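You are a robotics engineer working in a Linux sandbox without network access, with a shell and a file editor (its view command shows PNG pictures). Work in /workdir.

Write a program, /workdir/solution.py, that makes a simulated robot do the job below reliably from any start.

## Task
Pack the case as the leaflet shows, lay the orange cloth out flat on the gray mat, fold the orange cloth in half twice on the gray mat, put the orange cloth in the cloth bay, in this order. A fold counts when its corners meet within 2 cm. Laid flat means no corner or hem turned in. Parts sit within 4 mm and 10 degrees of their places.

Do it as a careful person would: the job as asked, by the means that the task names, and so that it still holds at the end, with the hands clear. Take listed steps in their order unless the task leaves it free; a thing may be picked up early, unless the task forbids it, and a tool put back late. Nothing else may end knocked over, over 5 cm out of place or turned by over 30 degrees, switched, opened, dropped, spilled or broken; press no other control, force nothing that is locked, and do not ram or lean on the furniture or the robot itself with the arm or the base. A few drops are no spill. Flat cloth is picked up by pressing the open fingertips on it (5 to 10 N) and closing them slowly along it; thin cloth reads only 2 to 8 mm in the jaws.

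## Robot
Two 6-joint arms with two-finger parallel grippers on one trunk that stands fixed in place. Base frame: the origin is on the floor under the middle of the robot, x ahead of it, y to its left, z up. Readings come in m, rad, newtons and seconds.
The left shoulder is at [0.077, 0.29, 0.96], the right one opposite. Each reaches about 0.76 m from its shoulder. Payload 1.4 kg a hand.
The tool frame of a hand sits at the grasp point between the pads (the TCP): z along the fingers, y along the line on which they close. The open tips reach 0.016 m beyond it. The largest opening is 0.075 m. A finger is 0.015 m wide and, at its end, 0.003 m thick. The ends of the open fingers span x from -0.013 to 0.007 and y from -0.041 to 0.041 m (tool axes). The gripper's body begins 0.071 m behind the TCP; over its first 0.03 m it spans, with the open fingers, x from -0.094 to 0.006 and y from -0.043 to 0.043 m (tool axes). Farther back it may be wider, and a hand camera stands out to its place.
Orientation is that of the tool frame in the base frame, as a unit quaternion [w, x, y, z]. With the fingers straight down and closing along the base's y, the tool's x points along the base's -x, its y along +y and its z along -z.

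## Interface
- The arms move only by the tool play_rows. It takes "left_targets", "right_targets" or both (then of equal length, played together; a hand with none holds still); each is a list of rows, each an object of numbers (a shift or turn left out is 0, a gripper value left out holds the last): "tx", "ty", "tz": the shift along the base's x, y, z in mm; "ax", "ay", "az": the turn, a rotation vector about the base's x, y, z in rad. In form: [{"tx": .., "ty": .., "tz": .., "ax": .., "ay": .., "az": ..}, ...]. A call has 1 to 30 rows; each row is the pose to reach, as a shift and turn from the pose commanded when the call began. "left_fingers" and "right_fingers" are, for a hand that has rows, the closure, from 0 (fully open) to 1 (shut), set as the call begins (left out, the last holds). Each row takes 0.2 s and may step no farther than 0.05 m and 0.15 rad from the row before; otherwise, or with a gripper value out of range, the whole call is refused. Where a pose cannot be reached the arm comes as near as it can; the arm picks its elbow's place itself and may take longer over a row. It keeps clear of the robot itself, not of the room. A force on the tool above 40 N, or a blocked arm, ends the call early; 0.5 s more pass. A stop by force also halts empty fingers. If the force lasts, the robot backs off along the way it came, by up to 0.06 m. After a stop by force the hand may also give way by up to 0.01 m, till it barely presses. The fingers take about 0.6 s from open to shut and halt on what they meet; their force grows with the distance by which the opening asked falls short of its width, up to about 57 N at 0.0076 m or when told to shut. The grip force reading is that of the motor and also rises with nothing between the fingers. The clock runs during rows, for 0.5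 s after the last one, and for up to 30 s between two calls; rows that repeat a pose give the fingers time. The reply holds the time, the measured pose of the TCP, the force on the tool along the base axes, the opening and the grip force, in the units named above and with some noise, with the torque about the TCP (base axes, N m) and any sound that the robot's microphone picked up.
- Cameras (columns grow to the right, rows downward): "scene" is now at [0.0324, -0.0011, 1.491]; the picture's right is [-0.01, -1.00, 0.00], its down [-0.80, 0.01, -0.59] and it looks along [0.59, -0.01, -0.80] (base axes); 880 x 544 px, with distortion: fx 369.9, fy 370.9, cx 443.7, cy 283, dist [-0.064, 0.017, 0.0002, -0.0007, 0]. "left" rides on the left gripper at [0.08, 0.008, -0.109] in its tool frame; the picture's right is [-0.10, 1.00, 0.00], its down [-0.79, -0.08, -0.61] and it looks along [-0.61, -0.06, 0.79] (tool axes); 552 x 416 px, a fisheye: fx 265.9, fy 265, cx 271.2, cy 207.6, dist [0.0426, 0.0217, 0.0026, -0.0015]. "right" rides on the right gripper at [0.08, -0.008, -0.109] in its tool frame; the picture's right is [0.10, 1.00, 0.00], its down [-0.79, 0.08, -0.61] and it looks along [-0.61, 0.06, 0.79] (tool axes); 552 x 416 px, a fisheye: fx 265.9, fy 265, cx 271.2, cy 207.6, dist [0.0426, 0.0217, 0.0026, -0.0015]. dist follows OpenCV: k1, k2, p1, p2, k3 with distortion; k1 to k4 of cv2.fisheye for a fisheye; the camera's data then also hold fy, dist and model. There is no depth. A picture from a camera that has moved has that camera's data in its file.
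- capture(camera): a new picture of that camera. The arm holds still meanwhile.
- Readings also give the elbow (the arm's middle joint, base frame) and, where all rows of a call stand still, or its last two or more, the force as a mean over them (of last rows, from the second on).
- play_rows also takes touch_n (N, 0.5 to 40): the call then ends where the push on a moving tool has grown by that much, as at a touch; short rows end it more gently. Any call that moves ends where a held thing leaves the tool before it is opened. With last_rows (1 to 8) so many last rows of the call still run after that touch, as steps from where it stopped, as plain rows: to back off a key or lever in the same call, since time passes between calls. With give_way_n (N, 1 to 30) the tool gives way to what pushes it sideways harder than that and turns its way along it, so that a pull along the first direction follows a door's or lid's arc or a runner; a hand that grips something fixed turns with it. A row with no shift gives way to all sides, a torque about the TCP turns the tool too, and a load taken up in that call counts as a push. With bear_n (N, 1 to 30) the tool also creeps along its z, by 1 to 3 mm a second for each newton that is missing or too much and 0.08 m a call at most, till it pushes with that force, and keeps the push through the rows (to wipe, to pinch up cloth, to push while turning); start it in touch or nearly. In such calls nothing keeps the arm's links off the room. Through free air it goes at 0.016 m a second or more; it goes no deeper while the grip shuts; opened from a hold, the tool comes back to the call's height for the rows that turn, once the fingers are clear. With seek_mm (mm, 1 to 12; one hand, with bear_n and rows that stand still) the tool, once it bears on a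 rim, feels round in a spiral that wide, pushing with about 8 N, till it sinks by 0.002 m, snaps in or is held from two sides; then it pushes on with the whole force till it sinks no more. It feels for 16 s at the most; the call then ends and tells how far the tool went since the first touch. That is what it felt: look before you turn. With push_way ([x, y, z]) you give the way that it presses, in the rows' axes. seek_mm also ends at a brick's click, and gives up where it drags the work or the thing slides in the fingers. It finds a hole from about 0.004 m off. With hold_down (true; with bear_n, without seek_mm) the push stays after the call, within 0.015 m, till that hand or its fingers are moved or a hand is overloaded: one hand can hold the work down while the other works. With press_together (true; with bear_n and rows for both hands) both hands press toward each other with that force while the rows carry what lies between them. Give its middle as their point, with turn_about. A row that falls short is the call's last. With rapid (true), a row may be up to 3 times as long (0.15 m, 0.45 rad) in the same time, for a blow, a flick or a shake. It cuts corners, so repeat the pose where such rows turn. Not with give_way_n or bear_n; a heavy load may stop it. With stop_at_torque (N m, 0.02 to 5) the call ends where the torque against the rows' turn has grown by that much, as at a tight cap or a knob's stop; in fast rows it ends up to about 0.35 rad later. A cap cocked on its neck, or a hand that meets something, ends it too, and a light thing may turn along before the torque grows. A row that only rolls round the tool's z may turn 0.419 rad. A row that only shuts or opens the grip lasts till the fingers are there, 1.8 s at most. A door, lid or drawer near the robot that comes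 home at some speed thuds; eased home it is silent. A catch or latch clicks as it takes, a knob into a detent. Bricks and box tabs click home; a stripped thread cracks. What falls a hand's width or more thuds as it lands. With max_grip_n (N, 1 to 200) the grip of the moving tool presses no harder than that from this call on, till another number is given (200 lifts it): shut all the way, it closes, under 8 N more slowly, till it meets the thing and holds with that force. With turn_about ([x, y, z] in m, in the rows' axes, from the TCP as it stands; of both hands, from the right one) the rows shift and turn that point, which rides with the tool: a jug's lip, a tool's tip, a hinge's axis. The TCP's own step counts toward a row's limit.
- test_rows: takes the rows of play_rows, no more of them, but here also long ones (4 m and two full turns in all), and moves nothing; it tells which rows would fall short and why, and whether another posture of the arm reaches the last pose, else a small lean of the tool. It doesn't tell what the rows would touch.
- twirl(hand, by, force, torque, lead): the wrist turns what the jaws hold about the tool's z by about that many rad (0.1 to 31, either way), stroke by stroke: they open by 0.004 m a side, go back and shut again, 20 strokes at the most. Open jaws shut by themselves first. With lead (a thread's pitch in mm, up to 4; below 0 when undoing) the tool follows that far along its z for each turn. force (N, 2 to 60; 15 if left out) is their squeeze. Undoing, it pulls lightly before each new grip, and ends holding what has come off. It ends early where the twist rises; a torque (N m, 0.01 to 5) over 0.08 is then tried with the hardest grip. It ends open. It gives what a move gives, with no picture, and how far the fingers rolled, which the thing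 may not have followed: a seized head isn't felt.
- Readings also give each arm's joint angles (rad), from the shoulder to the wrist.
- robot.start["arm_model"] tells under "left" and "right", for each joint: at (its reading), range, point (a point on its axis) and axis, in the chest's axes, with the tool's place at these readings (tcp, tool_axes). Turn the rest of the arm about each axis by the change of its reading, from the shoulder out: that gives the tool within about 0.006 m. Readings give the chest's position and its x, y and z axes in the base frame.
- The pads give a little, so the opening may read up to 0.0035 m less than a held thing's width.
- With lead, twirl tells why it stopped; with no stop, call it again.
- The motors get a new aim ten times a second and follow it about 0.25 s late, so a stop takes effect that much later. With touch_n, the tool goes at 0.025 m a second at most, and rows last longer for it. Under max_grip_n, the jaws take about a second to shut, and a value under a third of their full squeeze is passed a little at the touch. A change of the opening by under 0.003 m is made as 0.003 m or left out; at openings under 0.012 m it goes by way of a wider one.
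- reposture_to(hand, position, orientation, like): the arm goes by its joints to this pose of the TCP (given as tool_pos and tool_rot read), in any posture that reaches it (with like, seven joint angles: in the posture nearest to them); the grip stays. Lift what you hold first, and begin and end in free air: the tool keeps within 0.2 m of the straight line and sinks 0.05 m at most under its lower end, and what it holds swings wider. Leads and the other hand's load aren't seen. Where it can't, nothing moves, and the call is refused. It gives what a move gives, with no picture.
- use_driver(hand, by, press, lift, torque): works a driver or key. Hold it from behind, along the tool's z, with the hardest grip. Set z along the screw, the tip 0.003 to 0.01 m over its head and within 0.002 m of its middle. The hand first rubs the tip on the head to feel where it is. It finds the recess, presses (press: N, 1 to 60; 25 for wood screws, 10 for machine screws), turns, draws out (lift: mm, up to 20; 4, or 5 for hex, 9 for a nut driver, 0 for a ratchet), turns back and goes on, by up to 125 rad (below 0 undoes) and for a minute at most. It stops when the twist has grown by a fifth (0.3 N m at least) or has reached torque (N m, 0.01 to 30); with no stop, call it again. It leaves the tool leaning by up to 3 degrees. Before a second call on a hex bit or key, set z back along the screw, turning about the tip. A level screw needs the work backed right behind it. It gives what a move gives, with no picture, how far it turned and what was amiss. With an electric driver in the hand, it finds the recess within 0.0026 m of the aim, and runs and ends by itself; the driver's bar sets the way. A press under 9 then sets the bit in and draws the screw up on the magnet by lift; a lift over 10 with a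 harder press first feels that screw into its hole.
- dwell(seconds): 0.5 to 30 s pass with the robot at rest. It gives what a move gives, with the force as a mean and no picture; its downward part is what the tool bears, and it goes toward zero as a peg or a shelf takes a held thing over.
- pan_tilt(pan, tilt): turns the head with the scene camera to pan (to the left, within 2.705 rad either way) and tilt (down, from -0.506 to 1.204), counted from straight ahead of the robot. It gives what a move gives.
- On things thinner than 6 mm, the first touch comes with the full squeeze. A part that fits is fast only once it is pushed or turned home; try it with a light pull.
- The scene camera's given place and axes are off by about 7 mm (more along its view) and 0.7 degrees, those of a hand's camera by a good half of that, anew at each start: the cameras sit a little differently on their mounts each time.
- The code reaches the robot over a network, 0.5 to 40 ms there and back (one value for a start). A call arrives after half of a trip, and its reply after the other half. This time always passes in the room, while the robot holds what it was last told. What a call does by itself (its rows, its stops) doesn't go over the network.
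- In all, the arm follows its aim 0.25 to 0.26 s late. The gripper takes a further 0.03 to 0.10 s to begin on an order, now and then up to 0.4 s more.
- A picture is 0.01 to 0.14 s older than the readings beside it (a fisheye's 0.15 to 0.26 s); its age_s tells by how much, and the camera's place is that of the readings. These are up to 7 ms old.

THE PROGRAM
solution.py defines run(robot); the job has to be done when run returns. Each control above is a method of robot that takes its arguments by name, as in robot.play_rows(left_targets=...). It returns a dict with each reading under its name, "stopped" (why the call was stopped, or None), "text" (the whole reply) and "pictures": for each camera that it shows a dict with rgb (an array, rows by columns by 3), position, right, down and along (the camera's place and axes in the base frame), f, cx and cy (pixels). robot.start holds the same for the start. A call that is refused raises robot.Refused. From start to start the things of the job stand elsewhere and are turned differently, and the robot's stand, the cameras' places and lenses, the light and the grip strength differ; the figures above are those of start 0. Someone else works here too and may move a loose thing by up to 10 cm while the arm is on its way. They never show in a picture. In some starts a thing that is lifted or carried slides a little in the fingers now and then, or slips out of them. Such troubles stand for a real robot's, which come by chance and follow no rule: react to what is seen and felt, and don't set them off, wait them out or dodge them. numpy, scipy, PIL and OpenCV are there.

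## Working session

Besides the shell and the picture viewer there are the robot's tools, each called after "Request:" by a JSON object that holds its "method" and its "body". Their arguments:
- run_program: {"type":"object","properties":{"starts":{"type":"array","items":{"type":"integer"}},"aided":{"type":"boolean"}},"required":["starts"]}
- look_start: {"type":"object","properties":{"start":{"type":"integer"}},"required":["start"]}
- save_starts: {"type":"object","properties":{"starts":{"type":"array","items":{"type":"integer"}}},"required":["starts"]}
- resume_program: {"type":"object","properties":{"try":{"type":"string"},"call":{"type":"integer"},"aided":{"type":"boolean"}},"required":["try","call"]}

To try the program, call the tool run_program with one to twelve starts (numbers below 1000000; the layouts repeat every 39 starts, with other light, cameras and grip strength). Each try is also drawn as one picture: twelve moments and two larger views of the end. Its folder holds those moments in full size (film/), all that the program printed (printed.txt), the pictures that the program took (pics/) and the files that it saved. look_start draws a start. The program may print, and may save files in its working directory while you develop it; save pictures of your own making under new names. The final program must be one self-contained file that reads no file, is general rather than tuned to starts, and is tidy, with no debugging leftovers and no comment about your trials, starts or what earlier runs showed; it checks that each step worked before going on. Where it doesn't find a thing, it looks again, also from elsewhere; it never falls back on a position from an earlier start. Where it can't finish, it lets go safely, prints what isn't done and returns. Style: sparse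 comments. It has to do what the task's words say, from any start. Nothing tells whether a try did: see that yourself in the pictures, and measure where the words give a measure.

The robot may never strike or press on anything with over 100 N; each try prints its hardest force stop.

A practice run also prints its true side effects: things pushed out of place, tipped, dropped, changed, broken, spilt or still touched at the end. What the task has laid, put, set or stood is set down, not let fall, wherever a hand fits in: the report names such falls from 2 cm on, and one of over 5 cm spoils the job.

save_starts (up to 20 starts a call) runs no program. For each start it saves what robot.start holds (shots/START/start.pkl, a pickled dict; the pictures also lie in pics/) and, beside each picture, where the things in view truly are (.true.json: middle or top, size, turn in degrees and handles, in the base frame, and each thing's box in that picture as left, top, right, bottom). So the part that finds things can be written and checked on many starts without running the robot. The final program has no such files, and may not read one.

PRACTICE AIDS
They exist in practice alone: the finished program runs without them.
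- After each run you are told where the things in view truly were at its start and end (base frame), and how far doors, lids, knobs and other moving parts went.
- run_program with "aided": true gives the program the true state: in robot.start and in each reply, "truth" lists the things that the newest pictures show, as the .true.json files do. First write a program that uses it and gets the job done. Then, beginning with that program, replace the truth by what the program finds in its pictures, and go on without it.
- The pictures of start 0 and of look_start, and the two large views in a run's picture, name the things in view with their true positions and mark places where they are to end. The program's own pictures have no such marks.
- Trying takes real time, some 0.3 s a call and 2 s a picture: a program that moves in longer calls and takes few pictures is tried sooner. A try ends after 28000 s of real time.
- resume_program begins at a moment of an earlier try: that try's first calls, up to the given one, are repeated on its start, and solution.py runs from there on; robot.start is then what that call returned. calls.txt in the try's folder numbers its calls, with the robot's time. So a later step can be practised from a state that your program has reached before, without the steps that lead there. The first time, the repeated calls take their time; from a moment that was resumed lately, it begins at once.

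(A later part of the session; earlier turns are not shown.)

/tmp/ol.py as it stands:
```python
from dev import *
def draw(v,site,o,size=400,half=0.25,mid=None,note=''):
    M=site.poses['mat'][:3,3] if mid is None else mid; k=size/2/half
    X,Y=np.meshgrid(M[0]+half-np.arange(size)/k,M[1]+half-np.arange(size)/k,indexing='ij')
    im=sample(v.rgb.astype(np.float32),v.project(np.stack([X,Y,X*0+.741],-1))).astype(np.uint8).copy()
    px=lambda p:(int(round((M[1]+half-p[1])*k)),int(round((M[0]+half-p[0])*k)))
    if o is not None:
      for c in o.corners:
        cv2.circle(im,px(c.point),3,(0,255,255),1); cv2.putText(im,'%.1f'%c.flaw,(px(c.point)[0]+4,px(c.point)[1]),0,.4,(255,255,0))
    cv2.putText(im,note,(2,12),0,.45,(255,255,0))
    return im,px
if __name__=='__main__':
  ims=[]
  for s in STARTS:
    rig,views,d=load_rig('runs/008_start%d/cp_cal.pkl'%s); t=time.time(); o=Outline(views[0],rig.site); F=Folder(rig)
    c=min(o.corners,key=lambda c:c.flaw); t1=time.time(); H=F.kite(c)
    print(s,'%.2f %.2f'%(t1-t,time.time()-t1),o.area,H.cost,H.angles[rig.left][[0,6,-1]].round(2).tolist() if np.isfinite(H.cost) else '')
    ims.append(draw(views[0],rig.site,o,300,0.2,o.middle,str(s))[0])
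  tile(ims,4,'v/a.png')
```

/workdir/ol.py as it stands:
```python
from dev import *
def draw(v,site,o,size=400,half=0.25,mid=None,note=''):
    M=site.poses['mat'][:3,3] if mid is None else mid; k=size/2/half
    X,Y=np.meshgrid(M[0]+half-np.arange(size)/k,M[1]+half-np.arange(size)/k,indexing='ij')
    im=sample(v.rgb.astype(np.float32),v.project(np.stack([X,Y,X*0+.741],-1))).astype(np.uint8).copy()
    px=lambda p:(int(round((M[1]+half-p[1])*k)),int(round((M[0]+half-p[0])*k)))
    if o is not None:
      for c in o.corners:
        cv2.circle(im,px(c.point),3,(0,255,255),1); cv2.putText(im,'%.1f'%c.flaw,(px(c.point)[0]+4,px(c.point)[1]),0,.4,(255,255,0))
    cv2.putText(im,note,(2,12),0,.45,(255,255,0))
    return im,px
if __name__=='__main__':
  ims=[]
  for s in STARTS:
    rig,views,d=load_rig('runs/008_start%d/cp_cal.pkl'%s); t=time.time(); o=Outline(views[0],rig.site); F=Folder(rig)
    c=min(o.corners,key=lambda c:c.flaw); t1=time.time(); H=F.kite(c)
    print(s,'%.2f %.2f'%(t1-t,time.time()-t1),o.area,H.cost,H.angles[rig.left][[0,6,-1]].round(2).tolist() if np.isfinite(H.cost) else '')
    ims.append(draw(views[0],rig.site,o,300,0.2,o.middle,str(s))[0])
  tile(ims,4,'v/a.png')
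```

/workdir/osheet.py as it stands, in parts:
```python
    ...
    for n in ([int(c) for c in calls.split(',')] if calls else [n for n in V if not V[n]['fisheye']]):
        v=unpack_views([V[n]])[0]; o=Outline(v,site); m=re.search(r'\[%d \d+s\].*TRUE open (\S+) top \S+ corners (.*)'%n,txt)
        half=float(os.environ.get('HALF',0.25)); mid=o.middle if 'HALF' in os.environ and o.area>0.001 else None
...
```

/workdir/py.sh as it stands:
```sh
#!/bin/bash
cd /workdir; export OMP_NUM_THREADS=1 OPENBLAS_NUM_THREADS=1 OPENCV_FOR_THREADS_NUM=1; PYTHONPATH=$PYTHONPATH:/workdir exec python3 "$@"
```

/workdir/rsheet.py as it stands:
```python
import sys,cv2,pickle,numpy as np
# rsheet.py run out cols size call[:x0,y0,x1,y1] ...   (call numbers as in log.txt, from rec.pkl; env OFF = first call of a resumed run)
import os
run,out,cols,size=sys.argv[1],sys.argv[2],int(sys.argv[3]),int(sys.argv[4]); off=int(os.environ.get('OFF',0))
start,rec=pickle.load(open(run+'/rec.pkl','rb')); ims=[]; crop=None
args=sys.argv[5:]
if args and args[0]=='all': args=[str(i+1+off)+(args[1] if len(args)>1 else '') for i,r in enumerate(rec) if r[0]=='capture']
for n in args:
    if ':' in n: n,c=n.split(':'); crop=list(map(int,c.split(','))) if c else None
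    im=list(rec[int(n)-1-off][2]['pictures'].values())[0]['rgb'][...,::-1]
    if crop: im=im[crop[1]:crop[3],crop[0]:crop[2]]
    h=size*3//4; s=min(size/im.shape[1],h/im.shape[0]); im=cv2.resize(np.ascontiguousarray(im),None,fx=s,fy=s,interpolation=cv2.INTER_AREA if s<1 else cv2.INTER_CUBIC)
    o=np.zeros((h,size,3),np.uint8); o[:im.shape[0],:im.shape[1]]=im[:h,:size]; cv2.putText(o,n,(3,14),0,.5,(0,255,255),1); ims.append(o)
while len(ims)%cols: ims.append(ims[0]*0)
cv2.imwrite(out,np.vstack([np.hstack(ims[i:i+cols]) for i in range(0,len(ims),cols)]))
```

Request:
{"method": "run_program", "body": {"starts": [0,1,11,33], "aided": true}}

```text
start 0: the program ran to its end; ended at 162 s after 117 calls; force stops 0; side effects: none; picture: runs/015_start0/film.png
truly, at the start (base frame, m): splicing block middle [0.3, -0.381, 0.764], turned 5.0 degrees; leader roll middle [0.418, -0.372, 0.757], turned 75.0 degrees; leader roll middle [0.411, -0.461, 0.753], turned 178.0 degrees; splicing roll middle [0.31, -0.53, 0.748], turned -111.0 degrees; head brush middle [0.58, -0.435, 0.784], turned 35.0 degrees; oil bottle middle [0.572, -0.343, 0.786], turned -160.0 degrees; head cleaner bottle middle [0.491, -0.483, 0.778], turned -9.0 degrees; swab tube middle [0.572, -0.527, 0.779], turned 74.0 degrees; orange cloth middle [0.459, 0.244, 0.753], its own corners [[0.447, 0.353, 0.746], [0.47, 0.293, 0.741], [0.539, 0.15, 0.746], [0.383, 0.254, 0.741]], 29% lying open; gray mat top [0.445, 0.14, 0.74], turned -90.0 degrees; cloth bay top [0.508, -0.182, 0.753], turned -90.0 degrees; case board middle [0.445, -0.26, 0.744], turned -90.0 degrees; tape care case middle [0.445, -0.182, 0.774], turned -90.0 degrees
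truly, at the end (base frame, m): splicing block middle [0.3, -0.381, 0.764], turned 5.0 degrees; leader roll middle [0.418, -0.372, 0.757], turned 75.0 degrees; leader roll middle [0.411, -0.461, 0.753], turned 178.0 degrees; splicing roll middle [0.31, -0.53, 0.748], turned -111.0 degrees; head brush middle [0.58, -0.435, 0.784], turned 35.0 degrees; oil bottle middle [0.572, -0.343, 0.786], turned -160.0 degrees; head cleaner bottle middle [0.491, -0.483, 0.778], turned -9.0 degrees; orange cloth middle [0.394, 0.086, 0.745], its own corners [[0.463, 0.222, 0.741], [0.506, -0.012, 0.744], [0.27, -0.038, 0.743], [0.272, 0.209, 0.741]], 75% lying open; gray mat top [0.445, 0.14, 0.74], turned -90.0 degrees; cloth bay top [0.51, -0.18, 0.753], turned -90.0 degrees; tape care case middle [0.446, -0.181, 0.774], turned -90.0 degrees; case board middle [0.445, -0.26, 0.744], turned -90.0 degrees

start 1: the program ran to its end; ended at 90 s after 66 calls; force stops 0; side effects: none; picture: runs/015_start1/film.png
truly, at the start (base frame, m): splicing block middle [0.281, -0.46, 0.764], turned 0.0 degrees; leader roll middle [0.391, -0.452, 0.757], turned -102.0 degrees; leader roll middle [0.277, -0.382, 0.757], turned -90.0 degrees; splicing roll middle [0.264, -0.542, 0.748], turned 60.0 degrees; head brush middle [0.487, -0.444, 0.784], turned 154.0 degrees; oil bottle middle [0.412, -0.58, 0.777], turned 1.0 degrees; head cleaner bottle middle [0.544, -0.425, 0.787], turned 130.0 degrees; swab tube middle [0.45, -0.544, 0.755], turned 178.0 degrees; orange cloth middle [0.388, 0.194, 0.758], its own corners [[0.372, 0.286, 0.741], [0.399, 0.211, 0.741], [0.457, 0.119, 0.741], [0.3, 0.17, 0.741]], 27% lying open; gray mat top [0.395, 0.09, 0.74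], turned -90.0 degrees; cloth bay top [0.458, -0.232, 0.753], turned -90.0 degrees; case board middle [0.395, -0.31, 0.744], turned -90.0 degrees; tape care case middle [0.395, -0.232, 0.774], turned -90.0 degrees
truly, at the end (base frame, m): splicing block middle [0.281, -0.46, 0.764], turned 0.0 degrees; leader roll middle [0.391, -0.452, 0.757], turned -102.0 degrees; leader roll middle [0.277, -0.382, 0.757], turned -90.0 degrees; splicing roll middle [0.264, -0.542, 0.748], turned 60.0 degrees; head brush middle [0.487, -0.444, 0.784], turned 154.0 degrees; oil bottle middle [0.412, -0.58, 0.777], turned 1.0 degrees; head cleaner bottle middle [0.544, -0.425, 0.787], turned 130.0 degrees; swab tube middle [0.45, -0.544, 0.755], turned 178.0 degrees; orange cloth middle [0.411, 0.069, 0.744], its own corners [[0.514, -0.06, 0.755], [0.279, -0.04, 0.741], [0.327, 0.209, 0.746], [0.517, 0.172, 0.743]], 76% lying open; gray mat top [0.395, 0.09, 0.74], turned -90.0 degrees; cloth bay top [0.458, -0.232, 0.753], turned -90.0 degrees; tape care case middle [0.395, -0.232, 0.774], turned -90.0 degrees; case board middle [0.395, -0.31, 0.744], turned -90.0 degrees; case leaflet middle [0.686, -0.066, 0.873], turned -93.0 degrees

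start 11: the program ran to its end; ended at 103 s after 74 calls; force stops 0; side effects: none; picture: runs/015_start11/film.png
truly, at the start (base frame, m): splicing block middle [0.434, -0.67, 0.755], turned 62.0 degrees; leader roll middle [0.207, -0.484, 0.757], turned 75.0 degrees; leader roll middle [0.252, -0.6, 0.756], turned 1.0 degrees; splicing roll middle [0.301, -0.478, 0.757], turned 39.0 degrees; head brush middle [0.297, -0.68, 0.775], turned 38.0 degrees; oil bottle middle [0.369, -0.494, 0.786], turned 21.0 degrees; head cleaner bottle middle [0.481, -0.498, 0.787], turned -90.0 degrees; swab tube middle [0.492, -0.585, 0.788], turned 2.0 degrees; orange cloth middle [0.332, 0.11, 0.757], its own corners [[0.339, 0.215, 0.741], [0.339, 0.137, 0.74], [0.395, -0.011, 0.741], [0.249, 0.132, 0.741]], 31% lying open; gray mat top [0.345, -0.01, 0.74], turned -90.0 degrees; cloth bay top [0.408, -0.332, 0.753], turned -90.0 degrees; case board middle [0.345, -0.41, 0.744], turned -90.0 degrees; tape care case middle [0.345, -0.332, 0.774], turned -90.0 degrees; case leaflet middle [0.664, -0.058, 0.873], turned -84.0 degrees
truly, at the end (base frame, m): splicing block middle [0.434, -0.67, 0.755], turned 62.0 degrees; leader roll middle [0.207, -0.484, 0.757], turned 75.0 degrees; leader roll middle [0.252, -0.6, 0.756], turned 1.0 degrees; splicing roll middle [0.301, -0.478, 0.757], turned 39.0 degrees; head brush middle [0.297, -0.68, 0.775], turned 38.0 degrees; oil bottle middle [0.369, -0.494, 0.786], turned 21.0 degrees; head cleaner bottle middle [0.481, -0.498, 0.787], turned -90.0 degrees; orange cloth middle [0.319, 0.202, 0.749], its own corners [[0.505, 0.232, 0.754], [0.28, 0.193, 0.74], [0.241, 0.075, 0.741], [0.29, 0.228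, 0.741]], 41% lying open; gray mat top [0.345, -0.01, 0.74], turned -90.0 degrees; cloth bay top [0.408, -0.332, 0.753], turned -90.0 degrees; tape care case middle [0.345, -0.332, 0.774], turned -90.0 degrees; case board middle [0.345, -0.41, 0.744], turned -90.0 degrees

start 33: the program ran to its end; ended at 105 s after 77 calls; force stops 0; side effects: none; picture: runs/015_start33/film.png
truly, at the start (base frame, m): splicing block middle [0.289, -0.465, 0.751], turned -8.0 degrees; leader roll middle [0.307, -0.332, 0.757], turned -90.0 degrees; leader roll middle [0.227, -0.332, 0.757], turned -90.0 degrees; splicing roll middle [0.277, -0.525, 0.748], turned 130.0 degrees; head brush middle [0.337, -0.501, 0.775], turned -47.0 degrees; oil bottle middle [0.334, -0.406, 0.786], turned 78.0 degrees; head cleaner bottle middle [0.459, -0.37, 0.787], turned 124.0 degrees; swab tube middle [0.478, -0.501, 0.779], turned -132.0 degrees; orange cloth middle [0.319, 0.226, 0.754], its own corners [[0.321, 0.34, 0.741], [0.332, 0.266, 0.741], [0.402, 0.136, 0.741], [0.24, 0.218, 0.741]], 30% lying open; gray mat top [0.345, 0.14, 0.74], turned -90.0 degrees; cloth bay top [0.408, -0.182, 0.753], turned -90.0 degrees; case board middle [0.345, -0.26, 0.744], turned -90.0 degrees; tape care case middle [0.345, -0.182, 0.774], turned -90.0 degrees; case leaflet middle [0.664, 0.015, 0.873], turned -89.0 degrees; blue t-shirt middle [0.635, -0.446, 0.775], its own corners (two of the hem, then the upper outer ends) [[0.63, -0.527, 0.742], [0.612, -0.451, 0.741], [0.733, -0.43, 0.741], [0.562, -0.507, 0.743]], the middle of its top edge [0.688, -0.354, 0.742], 17% lying open
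truly, at the end (base frame, m): splicing block middle [0.289, -0.465, 0.751], turned -8.0 degrees; leader roll middle [0.307, -0.332, 0.757], turned -90.0 degrees; leader roll middle [0.227, -0.332, 0.757], turned -90.0 degrees; splicing roll middle [0.277, -0.525, 0.748], turned 130.0 degrees; head brush middle [0.337, -0.501, 0.775], turned -47.0 degrees; oil bottle middle [0.334, -0.406, 0.786], turned 78.0 degrees; head cleaner bottle middle [0.459, -0.37, 0.787], turned 124.0 degrees; swab tube middle [0.478, -0.501, 0.779], turned -132.0 degrees; orange cloth middle [0.32, 0.227, 0.748], its own corners [[0.51, 0.251, 0.744], [0.293, 0.238, 0.74], [0.286, 0.112, 0.741], [0.304, 0.292, 0.749]], 41% lying open; gray mat top [0.345, 0.14, 0.74], turned -90.0 degrees; cloth bay top [0.409, -0.182, 0.753], turned -90.0 degrees; tape care case middle [0.345, -0.182, 0.774], turned -90.0 degrees; case board middle [0.345, -0.26, 0.744], turned -90.0 degrees
```

```bash
cd /workdir; sed -i 's/o=Outline(v,site)/o=Outline([v],site)/' osheet.py; cut -c1-210 runs/015_start0/log.txt; cut -c1-210 runs/015_start11/log.txt; ./py.sh osheet.py v/a.png 5 320 015_start0 015_start1 015_start11 015_start33
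```

```text
[5 12s]  TRUE open 0.2900 top 0.7910 corners [[2, 213, 6], [25, 153, 1], [94, 10, 6], [-62, 114, 1]]
[7 12s] area 0.0195 [([95, 8], 69, np.float64(1.9)), ([77, 197], 83, np.float64(1.5)), ([13, 215], 74, np.float64(3.5)), ([-62, 112], 102, np.float64(0.9))]
[7 12s] true [2, 3]
[7 12s] LIFT inf 0.0084
[7 12s] DRAG 0.0706 [-0.0189 -0.1387  0.    ]
[7 12s] pinch [('left', [79, 13], [-0.31, 0.15, 0.0], [-2.15, 0.15, 0.0], np.float64(-1.84))] cost 0.0706
[12 21s]   pressed left miss [-1.4 -1.4 -1.5 -1.   2.7  1. ] F [-6.7  2.8  8.9]
[14 28s]   shut left 0.0024 6.7000 miss [-1.3 -0.7 -1.4  5.1  4.   3.3] F [-0.83  0.37  9.68]
[16 32s]   carried left 0.0016 miss [ 0.9  1.4  2.6  5.1 -6.  12.6] F [-3.9  4.2  1. ]
[22 40s]  TRUE open 0.3400 top 0.7820 corners [[41, 125, 10], [33, 67, 1], [-1, -154, 5], [-40, 47, 1]]
[24 40s] area 0.0227 [([-1, -146], 88, np.float64(0.5)), ([83, 119], 98, np.float64(0.6)), ([52, 125], 124, np.float64(2.6)), ([9, 90], 131, np.float64(2.6)), ([-41, 46], 100, np.float64(0.8))]
[24 40s] true [2, 3]
[24 40s] LIFT 1.8578 1.4711
[24 40s] pinch [('left', [-38, 30], [-1.42, 0.3, 0.0], [-0.79, 0.6, 0.0], np.float64(0.63)), ('right', [-4, -130], [1.78, 0.45, 0.0], [0.69, 0.72, 0.0], np.float64(-1.0))] cost 1.8578
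[30 51s]   pressed left miss [-2.3  0.9 -0.5  5.7  9.1  2.7] F [-0.3  0.4 11.3]
[30 51s]   pressed right miss [ -2.2  -2.   -2.6 -12.7  10.1  -4.2] F [-2.5 -1.9  9.8]
[33 57s]   shut left 0.0018 20.4000 miss [ 1.5  0.7 -0.9  3.8 -5.1  1.3] F [-0.83  0.4   9.83]
[33 57s]   shut right 0.0019 57.4000 miss [  0.3  -1.2  -2.1 -12.8  -0.   -3.6] F [-1.57 -1.98  9.45]
[36 61s]   carried left 0.0018 miss [ 1.5  0.5 -0.2  1.2  1.7 -8. ] F [-4.92  0.31 -1.89]
[36 61s]   carried right 0.0019 miss [-0.8  3.2 -9.2 -8.  12.3 12.7] F [2.39 1.81 0.1 ]
[37 62s]    stretch 0.1766 behind 0.0020 0.0018 0.0019 -0.8000 2.8000
[38 63s]    stretch 0.1886 behind -0.0005 0.0018 0.0019 -0.6000 3.0000
[39 64s]    stretch 0.2006 behind -0.0019 0.0018 0.0019 -1.1000 3.2000
[40 65s]    stretch 0.2126 behind -0.0000 0.0018 0.0019 -1.6000 2.4000
[41 66s]    stretch 0.2246 behind 0.0054 0.0018 0.0019 -1.8000 2.3000
[42 67s]    stretch 0.2366 behind 0.0145 0.0018 0.0019 -2.2000 3.9000
[43 67s] down 0.2795 [[-0.79, 0.15, 0.0], [0.79, 0.3, 0.0]]
[44 72s]   carried left 0.0018 miss [  1.6  -1.2   0.1 -14.1  -1.3   0.6] F [0.7 0.2 2.2]
[44 72s]   carried right 0.0019 miss [ 1.6  3.9  0.1 12.8 -1.1  1.2] F [ 1.  -0.4  0.7]
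[51 80s] checkpoint lay1 call 51
[52 80s]  TRUE open 0.6600 top 0.7700 corners [[13, 51, 3], [14, -192, 2], [-176, -180, 12], [-166, 61, 4]]
[54 80s] area 0.0458 [([-162, -174], 104, np.float64(1.1)), ([14, -193], 97, np.float64(0.6)), ([13, 50], 82, np.float64(0.7)), ([-163, 59], 83, np.float64(0.9))]
[54 80s] true [0, 1, 3]
[54 80s] LIFT 0.9551 2.6750
[54 80s] pinch [('left', [11, 34], [1.49, 0.0, 0.0], [0.66, 0.3, 0.0], np.float64(-0.7)), ('right', [5, -179], [-1.03, -0.15, 0.0], [-1.01, -0.3, 0.0], np.float64(0.25))] cost 0.9551
[60 94s]   pressed left miss [-0.8  0.1 -1.   1.5  0.   0.1] F [-0.4  1.3 11.2]
[60 94s]   pressed right miss [ 1.6  4.6  4.7  7.4 -8.4 -6.4] F [-3.6 -0.6 12.5]
[63 96s]   shut left 0.0016 57.6000 miss [ 0.1 -0.6 -1.2 -1.   0.1  0.1] F [-2.18  1.59 10.53]
[63 96s]   shut right 0.0000 44.0000 miss [-2.9  4.1 -1.   6.6 12.8 -5. ] F [-1.87 -1.22 11.5 ]
[66 100s]   carried left 0.0016 miss [-0.4 -0.1 -0.  -3.1  3.9 10.7] F [ 2.38 -0.61  1.96]
[66 100s]   carried right 0.0000 miss [ 1.5 -2.4 -1.6 -6.6  3.  -0.5] F [4.25 1.79 2.2 ]
[67 101s]    stretch 0.2264 behind 0.0002 0.0016 0.0000 -3.6000 2.4000
[68 102s]    stretch 0.2384 behind -0.0011 0.0016 0.0000 -1.2000 2.3000
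[69 103s]    stretch 0.2504 behind -0.0040 0.0016 0.0000 -2.3000 1.3000
[70 104s]    stretch 0.2624 behind -0.0028 0.0016 0.0000 -1.9000 2.7000
[71 105s]    stretch 0.2744 behind -0.0029 0.0016 0.0000 -1.3000 1.8000
[72 106s]    stretch 0.2864 behind -0.0036 0.0016 0.0000 -2.2000 3.0000
[73 107s]    stretch 0.2984 behind -0.0021 0.0016 0.0000 -1.4000 3.0000
[74 108s]    stretch 0.3104 behind -0.0010 0.0016 0.0000 -1.1000 1.9000
[75 109s]    stretch 0.3224 behind -0.0019 0.0016 0.0000 -1.9000 0.1000
[76 110s]    stretch 0.3344 behind -0.0014 0.0016 0.0000 -1.9000 2.2000
[77 111s]    stretch 0.3464 behind 0.0006 0.0016 0.0000 -1.7000 1.3000
[78 112s]    stretch 0.3584 behind -0.0006 0.0016 0.0000 -1.5000 1.7000
[79 112s] down 0.1458 [[0.79, 0.0, 0.0], [-0.79, 0.15, 0.0]]
[80 118s]   carried left 0.0016 miss [ 2.1  1.   2.   1.6 -7.1  3.1] F [-2.9 -0.4  1.8]
[80 118s]   carried right 0.0000 miss [-1.9  1.4  8.2  4.4 -0.6  2. ] F [5.5 1.3 3.9]
[87 126s] checkpoint lay2 call 87
[88 126s]  TRUE open 0.4500 top 0.7830 corners [[86, 124, 12], [-127, 118, 1], [-191, -44, 4], [-156, 179, 1]]
[90 126s] area 0.0303 [([-189, -42], 84, np.float64(0.4)), ([-139, -25], 137, np.float64(2.5)), ([83, 117], 40, np.float64(3.2)), ([-153, 181], 102, np.float64(1.2))]
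[90 126s] true [0, 2, 3]
[90 126s] LIFT 1.6863 0.6716
[90 126s] pinch [('left', [-146, 166], [-1.12, 0.3, 0.0], [-0.79, 0.6, 0.0], np.float64(0.34)), ('right', [-181, -28], [1.06, 0.3, 0.0], [0.79, 0.72, 0.0], np.float64(-0.28))] cost 1.6863
[96 135s]   pressed left miss [-0.8 -1.2  0.5  2.4  1.8 -0.4] F [-2.4 -0.8 16.3]
[96 135s]   pressed right miss [ -2.7  -1.7  -2.4 -10.6   0.9  -2. ] F [ 0.4 -0.7  8.6]
[99 142s]   shut left 0.0019 11.9000 miss [  6.4   0.5   0.6   8.9 -28.5  -0.7] F [-1.89 -0.48 13.75]
[99 142s]   shut right 0.0018 56.6000 miss [ -2.7  -1.7  -2.3 -10.6   0.9  -2. ] F [-0.12 -0.92  9.43]
[102 146s]   carried left 0.0019 miss [ 2.8  2.   0.3  5.7 -1.   3.4] F [-6.53  1.65 -3.6 ]
[102 146s]   carried right 0.0018 miss [ -2.5   1.2 -10.8 -18.   15.4   3.1] F [0.59 0.51 0.38]
[103 147s]    stretch 0.2107 behind 0.0018 0.0019 0.0018 -1.1000 2.0000
[104 148s]    stretch 0.2227 behind 0.0044 0.0019 0.0018 -1.6000 3.7000
[105 149s]    stretch 0.2347 behind 0.0130 0.0019 0.0018 -1.6000 2.6000
[106 149s] down 0.2780 [[-0.79, 0.15, 0.0], [0.79, 0.3, 0.0]]
[107 155s]   carried left 0.0019 miss [  0.5  -1.7   0.3 -15.   -6.5   1.5] F [0.9 0.1 2.1]
[107 155s]   carried right 0.0018 miss [ 2.4  2.6 -0.1 10.8 -1.8  5.4] F [1.1 0.4 1.5]
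[114 162s] checkpoint lay3 call 114
[115 162s]  TRUE open 0.7500 top 0.7700 corners [[18, 82, 1], [61, -152, 4], [-175, -178, 3], [-173, 69, 1]]
[117 162s] wall 479.8035
[5 13s]  TRUE open 0.3100 top 0.7940 corners [[-6, 225, 1], [-6, 147, 0], [50, -1, 1], [-96, 142, 1]]
[7 13s] area 0.0219 [([48, -1], 80, np.float64(1.2)), ([56, 201], 98, np.float64(1.4)), ([-1, 227], 54, np.float64(3.9)), ([-98, 140], 94, np.float64(0.9))]
[7 13s] true [0, 2, 3]
[7 13s] LIFT 1.6144 0.8434
[7 13s] pinch [('left', [-90, 127], [-1.01, 0.3, 0.0], [-0.64, 0.45, 0.0], np.float64(0.22)), ('right', [35, 7], [2.4, 0.45, 0.0], [0.64, 0.6, 0.0], np.float64(-1.76))] cost 1.6144
[13 24s]   pressed left miss [-1.7  2.  -1.5 12.4  4.5  0.5] F [-0.2  0.6 10.7]
[13 24s]   pressed right miss [-2.3 -0.  -1.2 -9.4  1.7 -5.1] F [-0.8 -0.6 10.4]
[16 30s]   shut left 0.0024 5.9000 miss [-2.1  1.8 -1.6  9.   6.6  2.5] F [-0.91  0.66 12.44]
[16 30s]   shut right 0.0015 58.3000 miss [ -0.    2.7  -1.8  -0.2 -10.5  -2.3] F [-1.14 -1.22  9.89]
[19 36s]   carried left 0.0015 miss [ 0.1  0.4  1.4 -0.1 -2.3 -5. ] F [-7.03  1.29 -3.93]
[19 36s]   carried right 0.0015 miss [-2.1 -0.1 -0.7 -8.4  5.5  9.9] F [-1.48 -0.48 -0.4 ]
[20 37s]    stretch 0.1857 behind 0.0010 0.0015 0.0015 -1.6000 3.1000
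[21 38s]    stretch 0.1977 behind 0.0012 0.0015 0.0015 -1.6000 2.5000
[22 39s]    stretch 0.2097 behind -0.0006 0.0015 0.0015 -1.6000 2.1000
[23 40s]    stretch 0.2217 behind -0.0008 0.0015 0.0015 -2.4000 3.1000
[24 40s]    stretch 0.2337 behind 0.0053 0.0015 0.0015 -1.7000 3.1000
[25 41s]    stretch 0.2457 behind 0.0144 0.0015 0.0015 -3.5000 3.5000
[26 41s] down 0.4412 [[-0.99, 0.3, 0.0], [0.64, 0.0, 0.0]]
[27 47s]   carried left 0.0015 miss [ 1.7 -1.1  2.2 -5.3 -2.  11. ] F [ 3.6 -2.8 -2.8]
[27 47s]   carried right 0.0015 miss [ 1.2  3.   2.4 15.8 -3.7 -0.7] F [-1.4 -2.3  1.6]
[34 54s] checkpoint lay0 call 34
[35 54s]  TRUE open 0.9100 top 0.7540 corners [[137, 209, 1], [139, -47, 11], [-108, -71, 4], [-111, 183, 1]]
[37 54s] area 0.0640 [([-102, -68], 104, np.float64(0.9)), ([145, -46], 94, np.float64(0.5)), ([135, 208], 84, np.float64(0.7)), ([-109, 173], 109, np.float64(2.2))]
[37 54s] true [0, 1, 2]
[37 54s] LIFT 1.1941 3.4335
[37 54s] pinch [('left', [125, 196], [0.85, 0.0, 0.0], [0.79, 0.0, 0.25], np.float64(-0.06)), ('right', [133, -36], [2.45, -0.15, 0.0], [2.21, 0.15, 0.0], np.float64(-0.1))] cost 1.1941
[43 68s]   pressed left miss [-1.6  1.4 -1.5 11.5  6.8 -0.1] F [-1.1  0.9  9.5]
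[43 68s]   pressed right miss [-1.8 -2.2 -1.   0.5  9.5 -6.6] F [-0.7  0.6  9.5]
[46 74s]   shut left 0.0021 15.4000 miss [-0.2 -1.3 -1.8  2.  -0.3  0. ] F [-1.11  1.01  9.67]
[46 74s]   shut right 0.0006 3.3000 miss [-0.6 -1.9 -0.9 -0.6 -0.6 -9. ] F [1.19 1.86 9.91]
[49 76s]   STOP stopped in row 4 (right hand): the held thing left the tool; the commanded pose is now the measured one
[49 76s]   carried left 0.0021 miss [ 229.3   16.2 -213.7  170.8  200.7   55. ] F [-0.1  0.2  0.1]
[49 76s]   carried right 0.0000 miss [ 232.8   17.  -217.6 -240.5 -188.4  238.9] F [ 0.6  0.  -0.8]
[50 79s]    stretch 0.2455 behind -0.0015 0.0021 0.0000 0.8000 -0.6000
[51 80s]    stretch 0.2575 behind -0.0011 0.0021 0.0000 -0.6000 2.1000
[52 81s]    stretch 0.2695 behind -0.0030 0.0021 0.0000 -1.1000 1.8000
[53 82s]    stretch 0.2815 behind -0.0029 0.0021 0.0000 -0.8000 3.6000
[54 83s]    stretch 0.2935 behind -0.0023 0.0021 0.0000 -0.7000 2.9000
[55 84s]    stretch 0.3055 behind -0.0012 0.0021 0.0000 -1.4000 2.9000
[56 85s]    stretch 0.3175 behind -0.0010 0.0021 0.0000 -1.8000 2.3000
[57 86s]    stretch 0.3295 behind 0.0002 0.0021 0.0000 -0.5000 2.0000
[58 87s]    stretch 0.3415 behind -0.0008 0.0021 0.0000 -1.1000 2.2000
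[59 88s]    stretch 0.3535 behind -0.0011 0.0021 0.0000 -0.5000 3.5000
[60 88s] down 0.1383 [[0.79, 0.0, 0.0], [2.36, -0.15, 0.0]]
[61 93s]   carried left 0.0021 miss [ 0.5  2.1  2.   0.9 -4.3  2.6] F [-5.2 -1.8  0.9]
[61 93s]   carried right 0.0000 miss [ 0.  -0.6  2.   4.2  1.6  0.4] F [-4.2 -0.9  1.4]
[68 102s] checkpoint lay1 call 68
[69 102s]  TRUE open 0.4100 top 0.7780 corners [[160, 242, 14], [-65, 203, 0], [-104, 85, 1], [-55, 238, 1]]
[71 102s] area 0.0276 [([-104, 86], 89, np.float64(0.3)), ([160, 243], 33, np.float64(4.0)), ([-103, 254], 128, np.float64(2.6))]
[71 102s] true [0, 2]
[72 102s]  TRUE open 0.4100 top 0.7780 corners [[160, 242, 14], [-65, 203, 0], [-104, 85, 1], [-55, 238, 1]]
[74 102s] wall 305.2470
```

View /workdir/v/a.png

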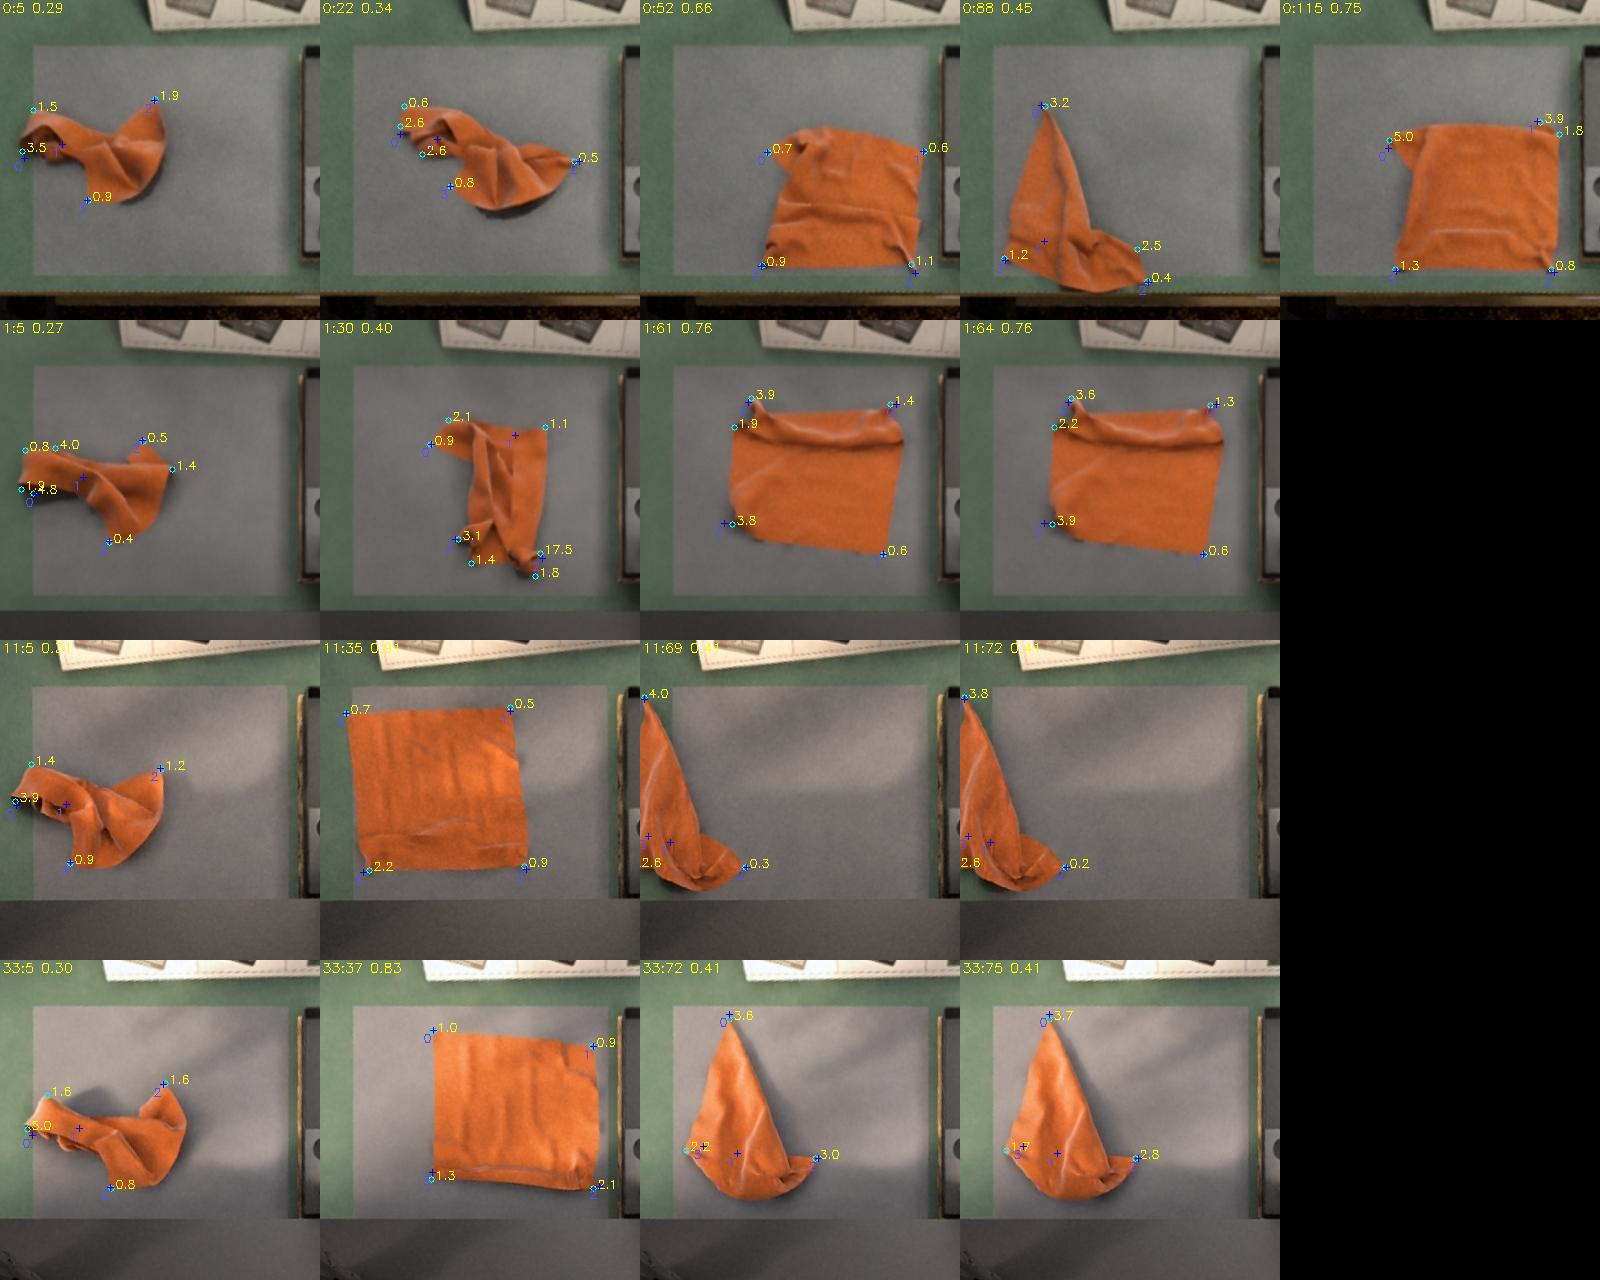

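```bash
cd /workdir && grep -h -E "pinch|pressed|shut|STOP" runs/015_start33/log.txt runs/015_start1/log.txt | cut -c1-220; python3 rsheet.py runs/015_start0 v/b.png 6 260 61:150,170,410,365 64 62 65 31 34 32 35 45 47 46 48 && python3 rsheet.py runs/015_start11 v/c.png 6 260 44:150,170,410,365 47 45 48 14 17 15 18 28 30 29 31 && python3 -c "
import cv2,numpy as np
cv2.imwrite('v/a.png',np.vstack([cv2.imread('v/b.png'),cv2.imread('v/c.png')]))"; python3 - <<'E'
import pickle
s,rec=pickle.load(open('/workdir/runs/015_start0/rec.pkl','rb'))
print([(i+1,r[0][:4],r[1].get('camera','')) for i,r in enumerate(rec)][28:70])
E
```

```text
[7 12s] pinch [('left', [-93, 66], [-1.12, 0.6, 0.0], [-1.22, 0.6, 0.0], np.float64(-0.11)), ('right', [41, -7], [0.1, 0.45, 0.0], [-1.38, -0.15, -0.5], np.float64(-2.3))] cost 8.1714
[13 23s]   pressed left miss [-0.4 -0.2  0.3 -7.1 -0.4 -7. ] F [-1.4 -0.5 11.9]
[13 23s]   pressed right miss [-4.2  1.5 -1.2 -5.3  6.8  3.1] F [-5.2 -7.8 10.6]
[16 29s]   shut left 0.0016 49.8000 miss [ 1.9 -0.1  0.8 -4.  -7.2 -5. ] F [-0.8  -0.14  7.68]
[16 29s]   shut right 0.0022 11.5000 miss [-2.2  5.  -1.1 13.1  0.8  2.1] F [0.   0.4  9.87]
[39 57s] pinch [('left', [127, 62], [0.76, 0.3, 0.0], [0.49, 0.3, 0.0], np.float64(0.03)), ('right', [103, -163], [2.39, 0.15, 0.0], [2.36, 0.15, 0.25], np.float64(-0.04))] cost 1.5267
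[45 70s]   pressed left miss [-3.8 -0.1 -3.1  7.9  6.5  1.4] F [0.4 0.2 8.9]
[45 70s]   pressed right miss [-0.7 -1.  -1.5 -1.8  5.6  2.4] F [-1.3 -0.2  9.7]
[48 76s]   shut left 0.0022 14.0000 miss [-3.  -0.8 -3.2  2.3  8.1  2.3] F [-1.38 -0.08  9.13]
[48 76s]   shut right 0.0019 6.5000 miss [ 1.8  0.7 -1.5  6.1 -6.   3.2] F [-0.85  0.43  9.69]
[51 78s]   STOP stopped in row 3 (right hand): the held thing left the tool; the commanded pose is now the measured one
[7 12s] pinch [('left', [-83, 70], [-0.58, 0.72, 0.0], [-0.79, 0.6, 0.0], np.float64(-0.21)), ('right', [44, 26], [0.34, 0.45, 0.0], [-1.35, -0.15, -0.5], np.float64(-2.39))] cost 7.6215
[13 21s]   pressed left miss [-2.4  1.4  0.4 -5.2  5.9  5.2] F [-5.1  0.1 13.1]
[13 21s]   pressed right miss [-1.3  0.6  0.8  6.1  3.2 -3.2] F [3.2 1.9 5.8]
[16 23s]   shut left 0.0019 56.9000 miss [-2.   2.   0.4 -0.1  2.4  8.3] F [-3.48  1.32  7.33]
[16 23s]   shut right 0.0017 57.1000 miss [-2.1  2.2  0.9 11.5  5.5 -1.7] F [0.73 0.33 6.4 ]
[32 44s] pinch [('left', [-92, 17], [-1.43, 0.45, 0.0], [-2.21, 0.45, -0.25], np.float64(-0.77)), ('right', [60, 62], [1.68, 0.72, 0.0], [-0.94, -0.15, 0.0], np.float64(-2.62))] cost 3.4694
[38 54s]   pressed left miss [-0.9  0.8 -1.4  0.8  5.8 -0.5] F [-1.2 -0.1 12.5]
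[38 54s]   pressed right miss [-3.5 -0.4 -1.9 -7.7 12.3  0.2] F [-2.  -3.6  9.2]
[41 60s]   shut left 0.0019 56.5000 miss [-0.   1.5 -1.3  0.6  6.3  2.3] F [-1.62  1.06 12.29]
[41 60s]   shut right 0.0022 14.6000 miss [ 0.1  2.3 -2.1  7.7  4.   0.8] F [-2.71 -3.18  9.45]
[(29, 'play', ''), (30, 'play', ''), (31, 'capt', 'left'), (32, 'capt', 'right'), (33, 'play', ''), (34, 'capt', 'left'), (35, 'capt', 'right'), (36, 'play', ''), (37, 'play', ''), (38, 'play', ''), (39, 'play', ''), (40, 'play', ''), (41, 'play', ''), (42, 'play', ''), (43, 'capt', 'scene'), (44, 'play', ''), (45, 'capt', 'left'), (46, 'capt', 'right'), (47, 'play', ''), (48, 'capt', 'left'), (49, 'capt', 'right'), (50, 'play', ''), (51, 'play', ''), (52, 'capt', 'scene'), (53, 'capt', 'left'), (54, 'capt', 'right'), (55, 'play', ''), (56, 'play', ''), (57, 'capt', 'left'), (58, 'capt', 'right'), (59, 'play', ''), (60, 'play', ''), (61, 'capt', 'left'), (62, 'capt', 'right'), (63, 'play', ''), (64, 'capt', 'left'), (65, 'capt', 'right'), (66, 'play', ''), (67, 'play', ''), (68, 'play', ''), (69, 'play', ''), (70, 'play', '')]Traceback (most recent call last):
  File "/workdir/rsheet.py", line 10, in <module>
    im=list(rec[int(n)-1-off][2]['pictures'].values())[0]['rgb'][...,::-1]
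       ~~~~~~~~~~~~~~~~~~~~~~~~~~~~~~~~~~~~~~~~~~~~~~~^^^
IndexError: list index out of range
```

```bash
cd /workdir && python3 rsheet.py runs/015_start0 v/b.png 6 260 61:150,170,410,365 64 62 65 31 34 32 35 45 48 46 49 && python3 rsheet.py runs/015_start11 v/c.png 6 260 44:150,170,410,365 47 45 48 14 17 15 18 28 31 29 32 && python3 rsheet.py runs/015_start33 v/d.png 6 260 46:150,170,410,365 49 47 50 && python3 rsheet.py runs/015_start0 v/e.png 6 260 43:240,60,640,400 79 106 && python3 -c "
import cv2,numpy as np
cv2.imwrite('v/a.png',np.vstack([cv2.imread('v/%s.png'%c) for c in 'bcde']))"
```

```text
(no output)
```

View /workdir/v/a.png

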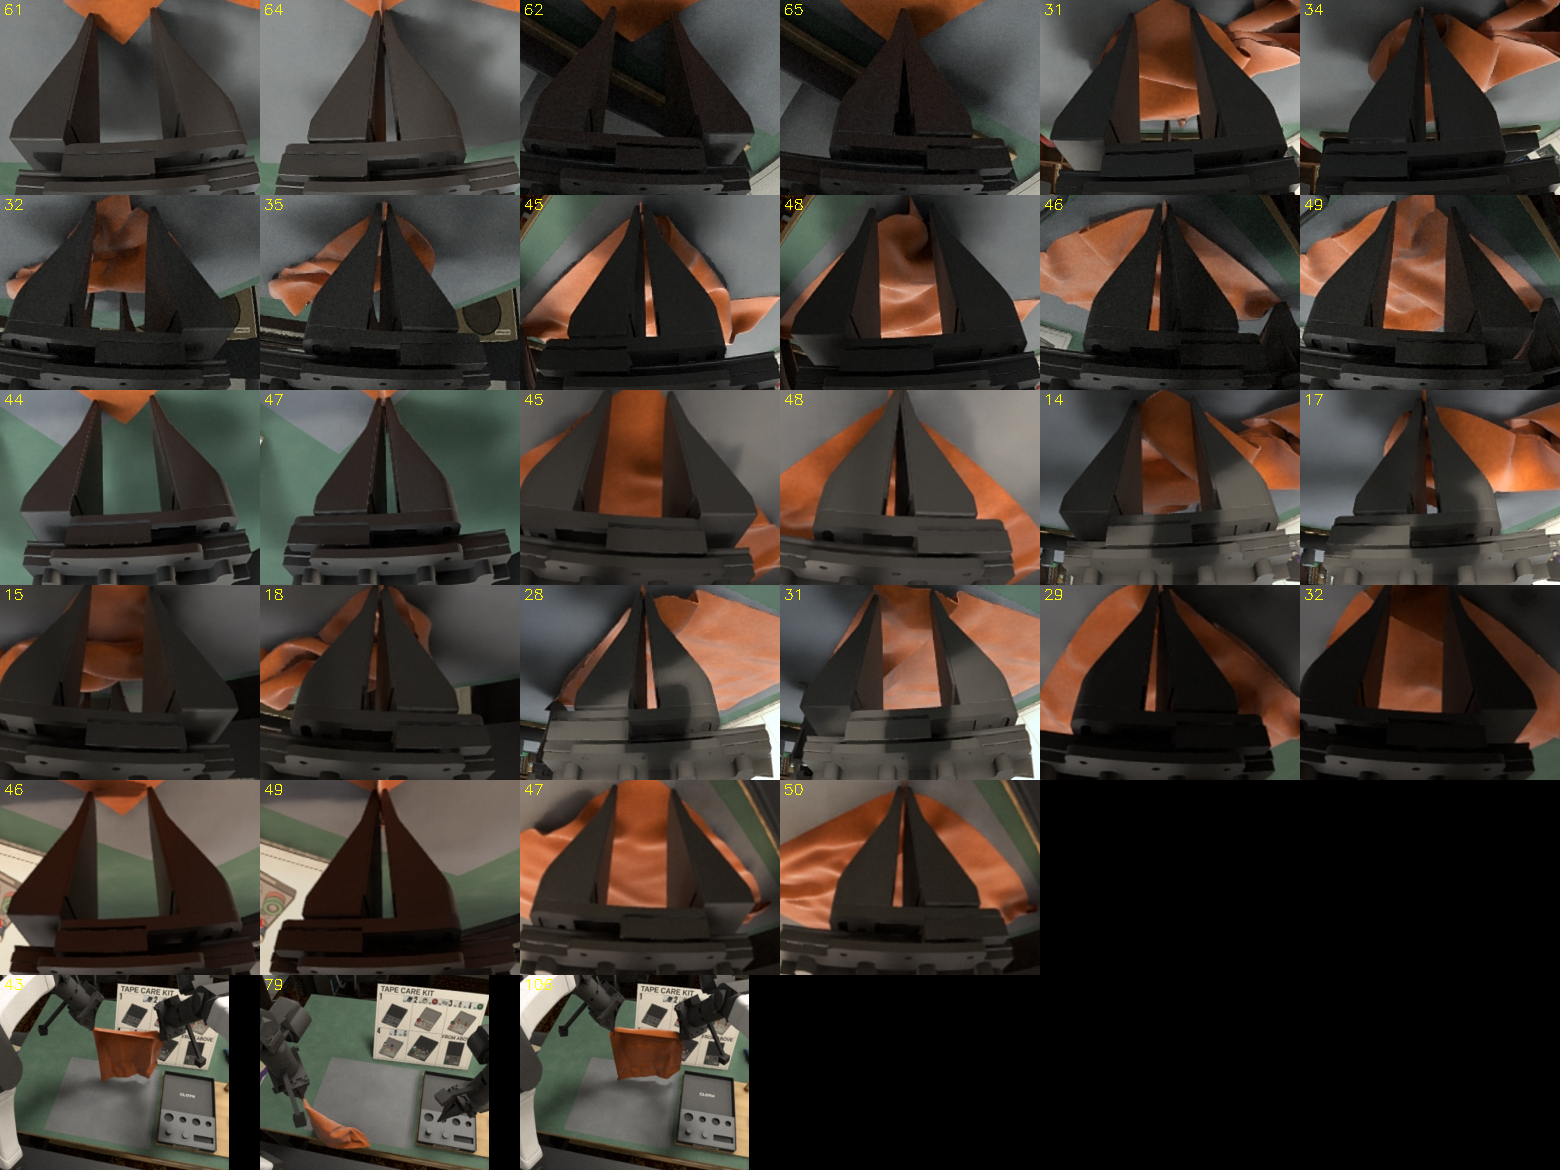

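```bash
cd /workdir && python3 - <<'E'
import pickle,glob
for run in ('015_start0','015_start11','015_start33','015_start1'):
    s,rec=pickle.load(open('/workdir/runs/%s/rec.pkl'%run,'rb'))
    for i,(n,k,r) in enumerate(rec):
        if 'max_grip_n' in k:
            rows=[x for x in rec[i-3:i+7] if 'left_gripper_force' in x[2]]
            print(run,i+1,' | '.join('%.1f L %.1f/%.0f R %.1f/%.0f'%(x[2]['time'],x[2]['left_gripper_width']*1e3,x[2]['left_gripper_force'],x[2]['right_gripper_width']*1e3,x[2]['right_gripper_force']) for x in rows))
s,rec=pickle.load(open('/workdir/runs/015_start33/rec.pkl','rb'))
print(rec[47][1]); print(rec[47][2]['text']); print(rec[48][2].keys(), rec[48][2]['text'])
E
```

```text
015_start0 14 20.0 L 30.2/0 R 75.0/0 | 21.4 L 30.2/0 R 75.0/0 | 27.6 L 2.4/7 R 75.0/0 | 32.5 L 1.6/57 R 75.0/0 | 34.0 L 29.6/0 R 75.0/0 | 36.2 L 29.6/0 R 75.0/0
015_start0 33 50.8 L 30.1/0 R 30.1/0 | 57.0 L 1.8/20 R 1.9/57 | 61.1 L 1.8/20 R 1.9/57 | 62.1 L 1.8/21 R 1.9/57 | 63.0 L 1.8/21 R 1.9/57 | 64.0 L 1.8/20 R 1.9/57
015_start0 63 93.5 L 30.6/0 R 30.1/0 | 95.7 L 1.6/58 R 0.0/44 | 100.0 L 1.6/57 R 0.0/43 | 101.0 L 1.6/57 R 0.0/44 | 102.0 L 1.6/57 R 0.0/44 | 102.9 L 1.6/57 R 0.0/44
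015_start0 99 135.3 L 30.1/0 R 29.9/0 | 141.6 L 1.9/12 R 1.8/57 | 146.2 L 1.9/11 R 1.8/57 | 147.2 L 1.9/11 R 1.8/57 | 148.2 L 1.9/11 R 1.8/58 | 149.2 L 1.9/11 R 1.8/57
015_start11 16 23.7 L 30.2/0 R 30.0/0 | 29.9 L 2.4/6 R 1.5/58 | 35.7 L 1.5/58 R 1.5/58 | 36.6 L 1.5/58 R 1.5/58 | 37.6 L 1.5/58 R 1.5/58 | 38.6 L 1.5/58 R 1.5/58
015_start11 46 67.7 L 29.7/0 R 29.5/0 | 73.9 L 2.1/15 R 0.6/3 | 76.1 L 2.1/16 R 0.0/0 | 79.2 L 2.1/16 R 0.0/0 | 80.2 L 2.1/16 R 0.0/0 | 81.1 L 2.1/15 R 0.0/0
015_start33 16 22.6 L 30.2/0 R 30.0/0 | 28.8 L 1.6/50 R 2.2/12 | 34.4 L 1.6/50 R 2.2/11 | 35.3 L 1.6/50 R 2.2/11 | 36.4 L 1.6/50 R 2.2/11 | 37.3 L 1.6/50 R 2.2/11
015_start33 48 70.0 L 29.4/0 R 30.0/0 | 76.2 L 2.2/14 R 1.9/6 | 78.2 L 2.2/14 R 0.5/0 | 81.3 L 2.2/14 R 0.5/0 | 82.2 L 2.2/14 R 0.5/0 | 83.2 L 2.2/14 R 0.5/0
015_start1 16 21.3 L 29.8/0 R 30.2/0 | 22.9 L 1.9/57 R 1.7/57 | 28.9 L 1.9/57 R 1.7/57 | 29.9 L 1.9/57 R 1.7/57 | 35.3 L 1.9/57 R 1.7/57
015_start1 41 53.9 L 29.5/0 R 30.0/0 | 60.0 L 1.9/56 R 2.2/15 | 67.1 L 1.9/56 R 2.2/15 | 68.0 L 1.9/57 R 2.2/15 | 69.0 L 1.9/57 R 2.2/15 | 69.9 L 1.9/56 R 2.2/15
{'max_grip_n': 200, 'left_targets': [{'tx': 0.0}, {'tx': 0.0}, {'tx': 0.0}, {'tx': 0.0}], 'left_fingers': 1.0, 'right_targets': [{'tx': 0.0}, {'tx': 0.0}, {'tx': 0.0}, {'tx': 0.0}], 'right_fingers': 1.0}
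time: 76.2
left_tool_pos: [0.4689, 0.1935, 0.7588]
left_tool_rot: [0.158, -0.366, 0.916, 0.048]
left_contact_force: [-2.6, -0.5, 9.4]
left_mean force: [-1.38, -0.08, 9.13]
left_ft_torque: [0.04, 0.0, 0.0]
left_gripper_width: 0.0022
left_gripper_force: 14.0
left_joint angles: [0.274, 0.733, 0.0, 1.73, 0.478, 1.838, 1.007]
left_elbow: [0.249, 0.2469, 1.156]
right_tool_pos: [0.4549, -0.0323, 0.7576]
right_tool_rot: [0.001, 0.923, -0.375, -0.08]
right_contact_force: [-0.8, 1.0, 9.4]
right_mean force: [-0.85, 0.43, 9.69]
right_ft_torque: [0.04, -0.1, 0.01]
right_gripper_width: 0.0019
right_gripper_force: 6.5
right_joint angles: [0.639, 1.077, 0.0, 1.072, 1.08, 1.435, -1.737]
right_elbow: [0.263, -0.149, 1.085]
left joints allow a turn about the tool's z of: [1.745, -1.047]
right joints allow a turn about the tool's z of: [1.222, -0.175]
chest position: [-0.0004, -0.0001, 0.96]
chest axes: [[1.0, 0.0, 0.0003], [0.0, 1.0, 0.0001], [-0.0003, -0.0001, 1.0]]
head pan, tilt: [0.216, 1.136]
dict_keys(['stopped', 'text', 'taken', 'truth', 'pictures']) taken
```

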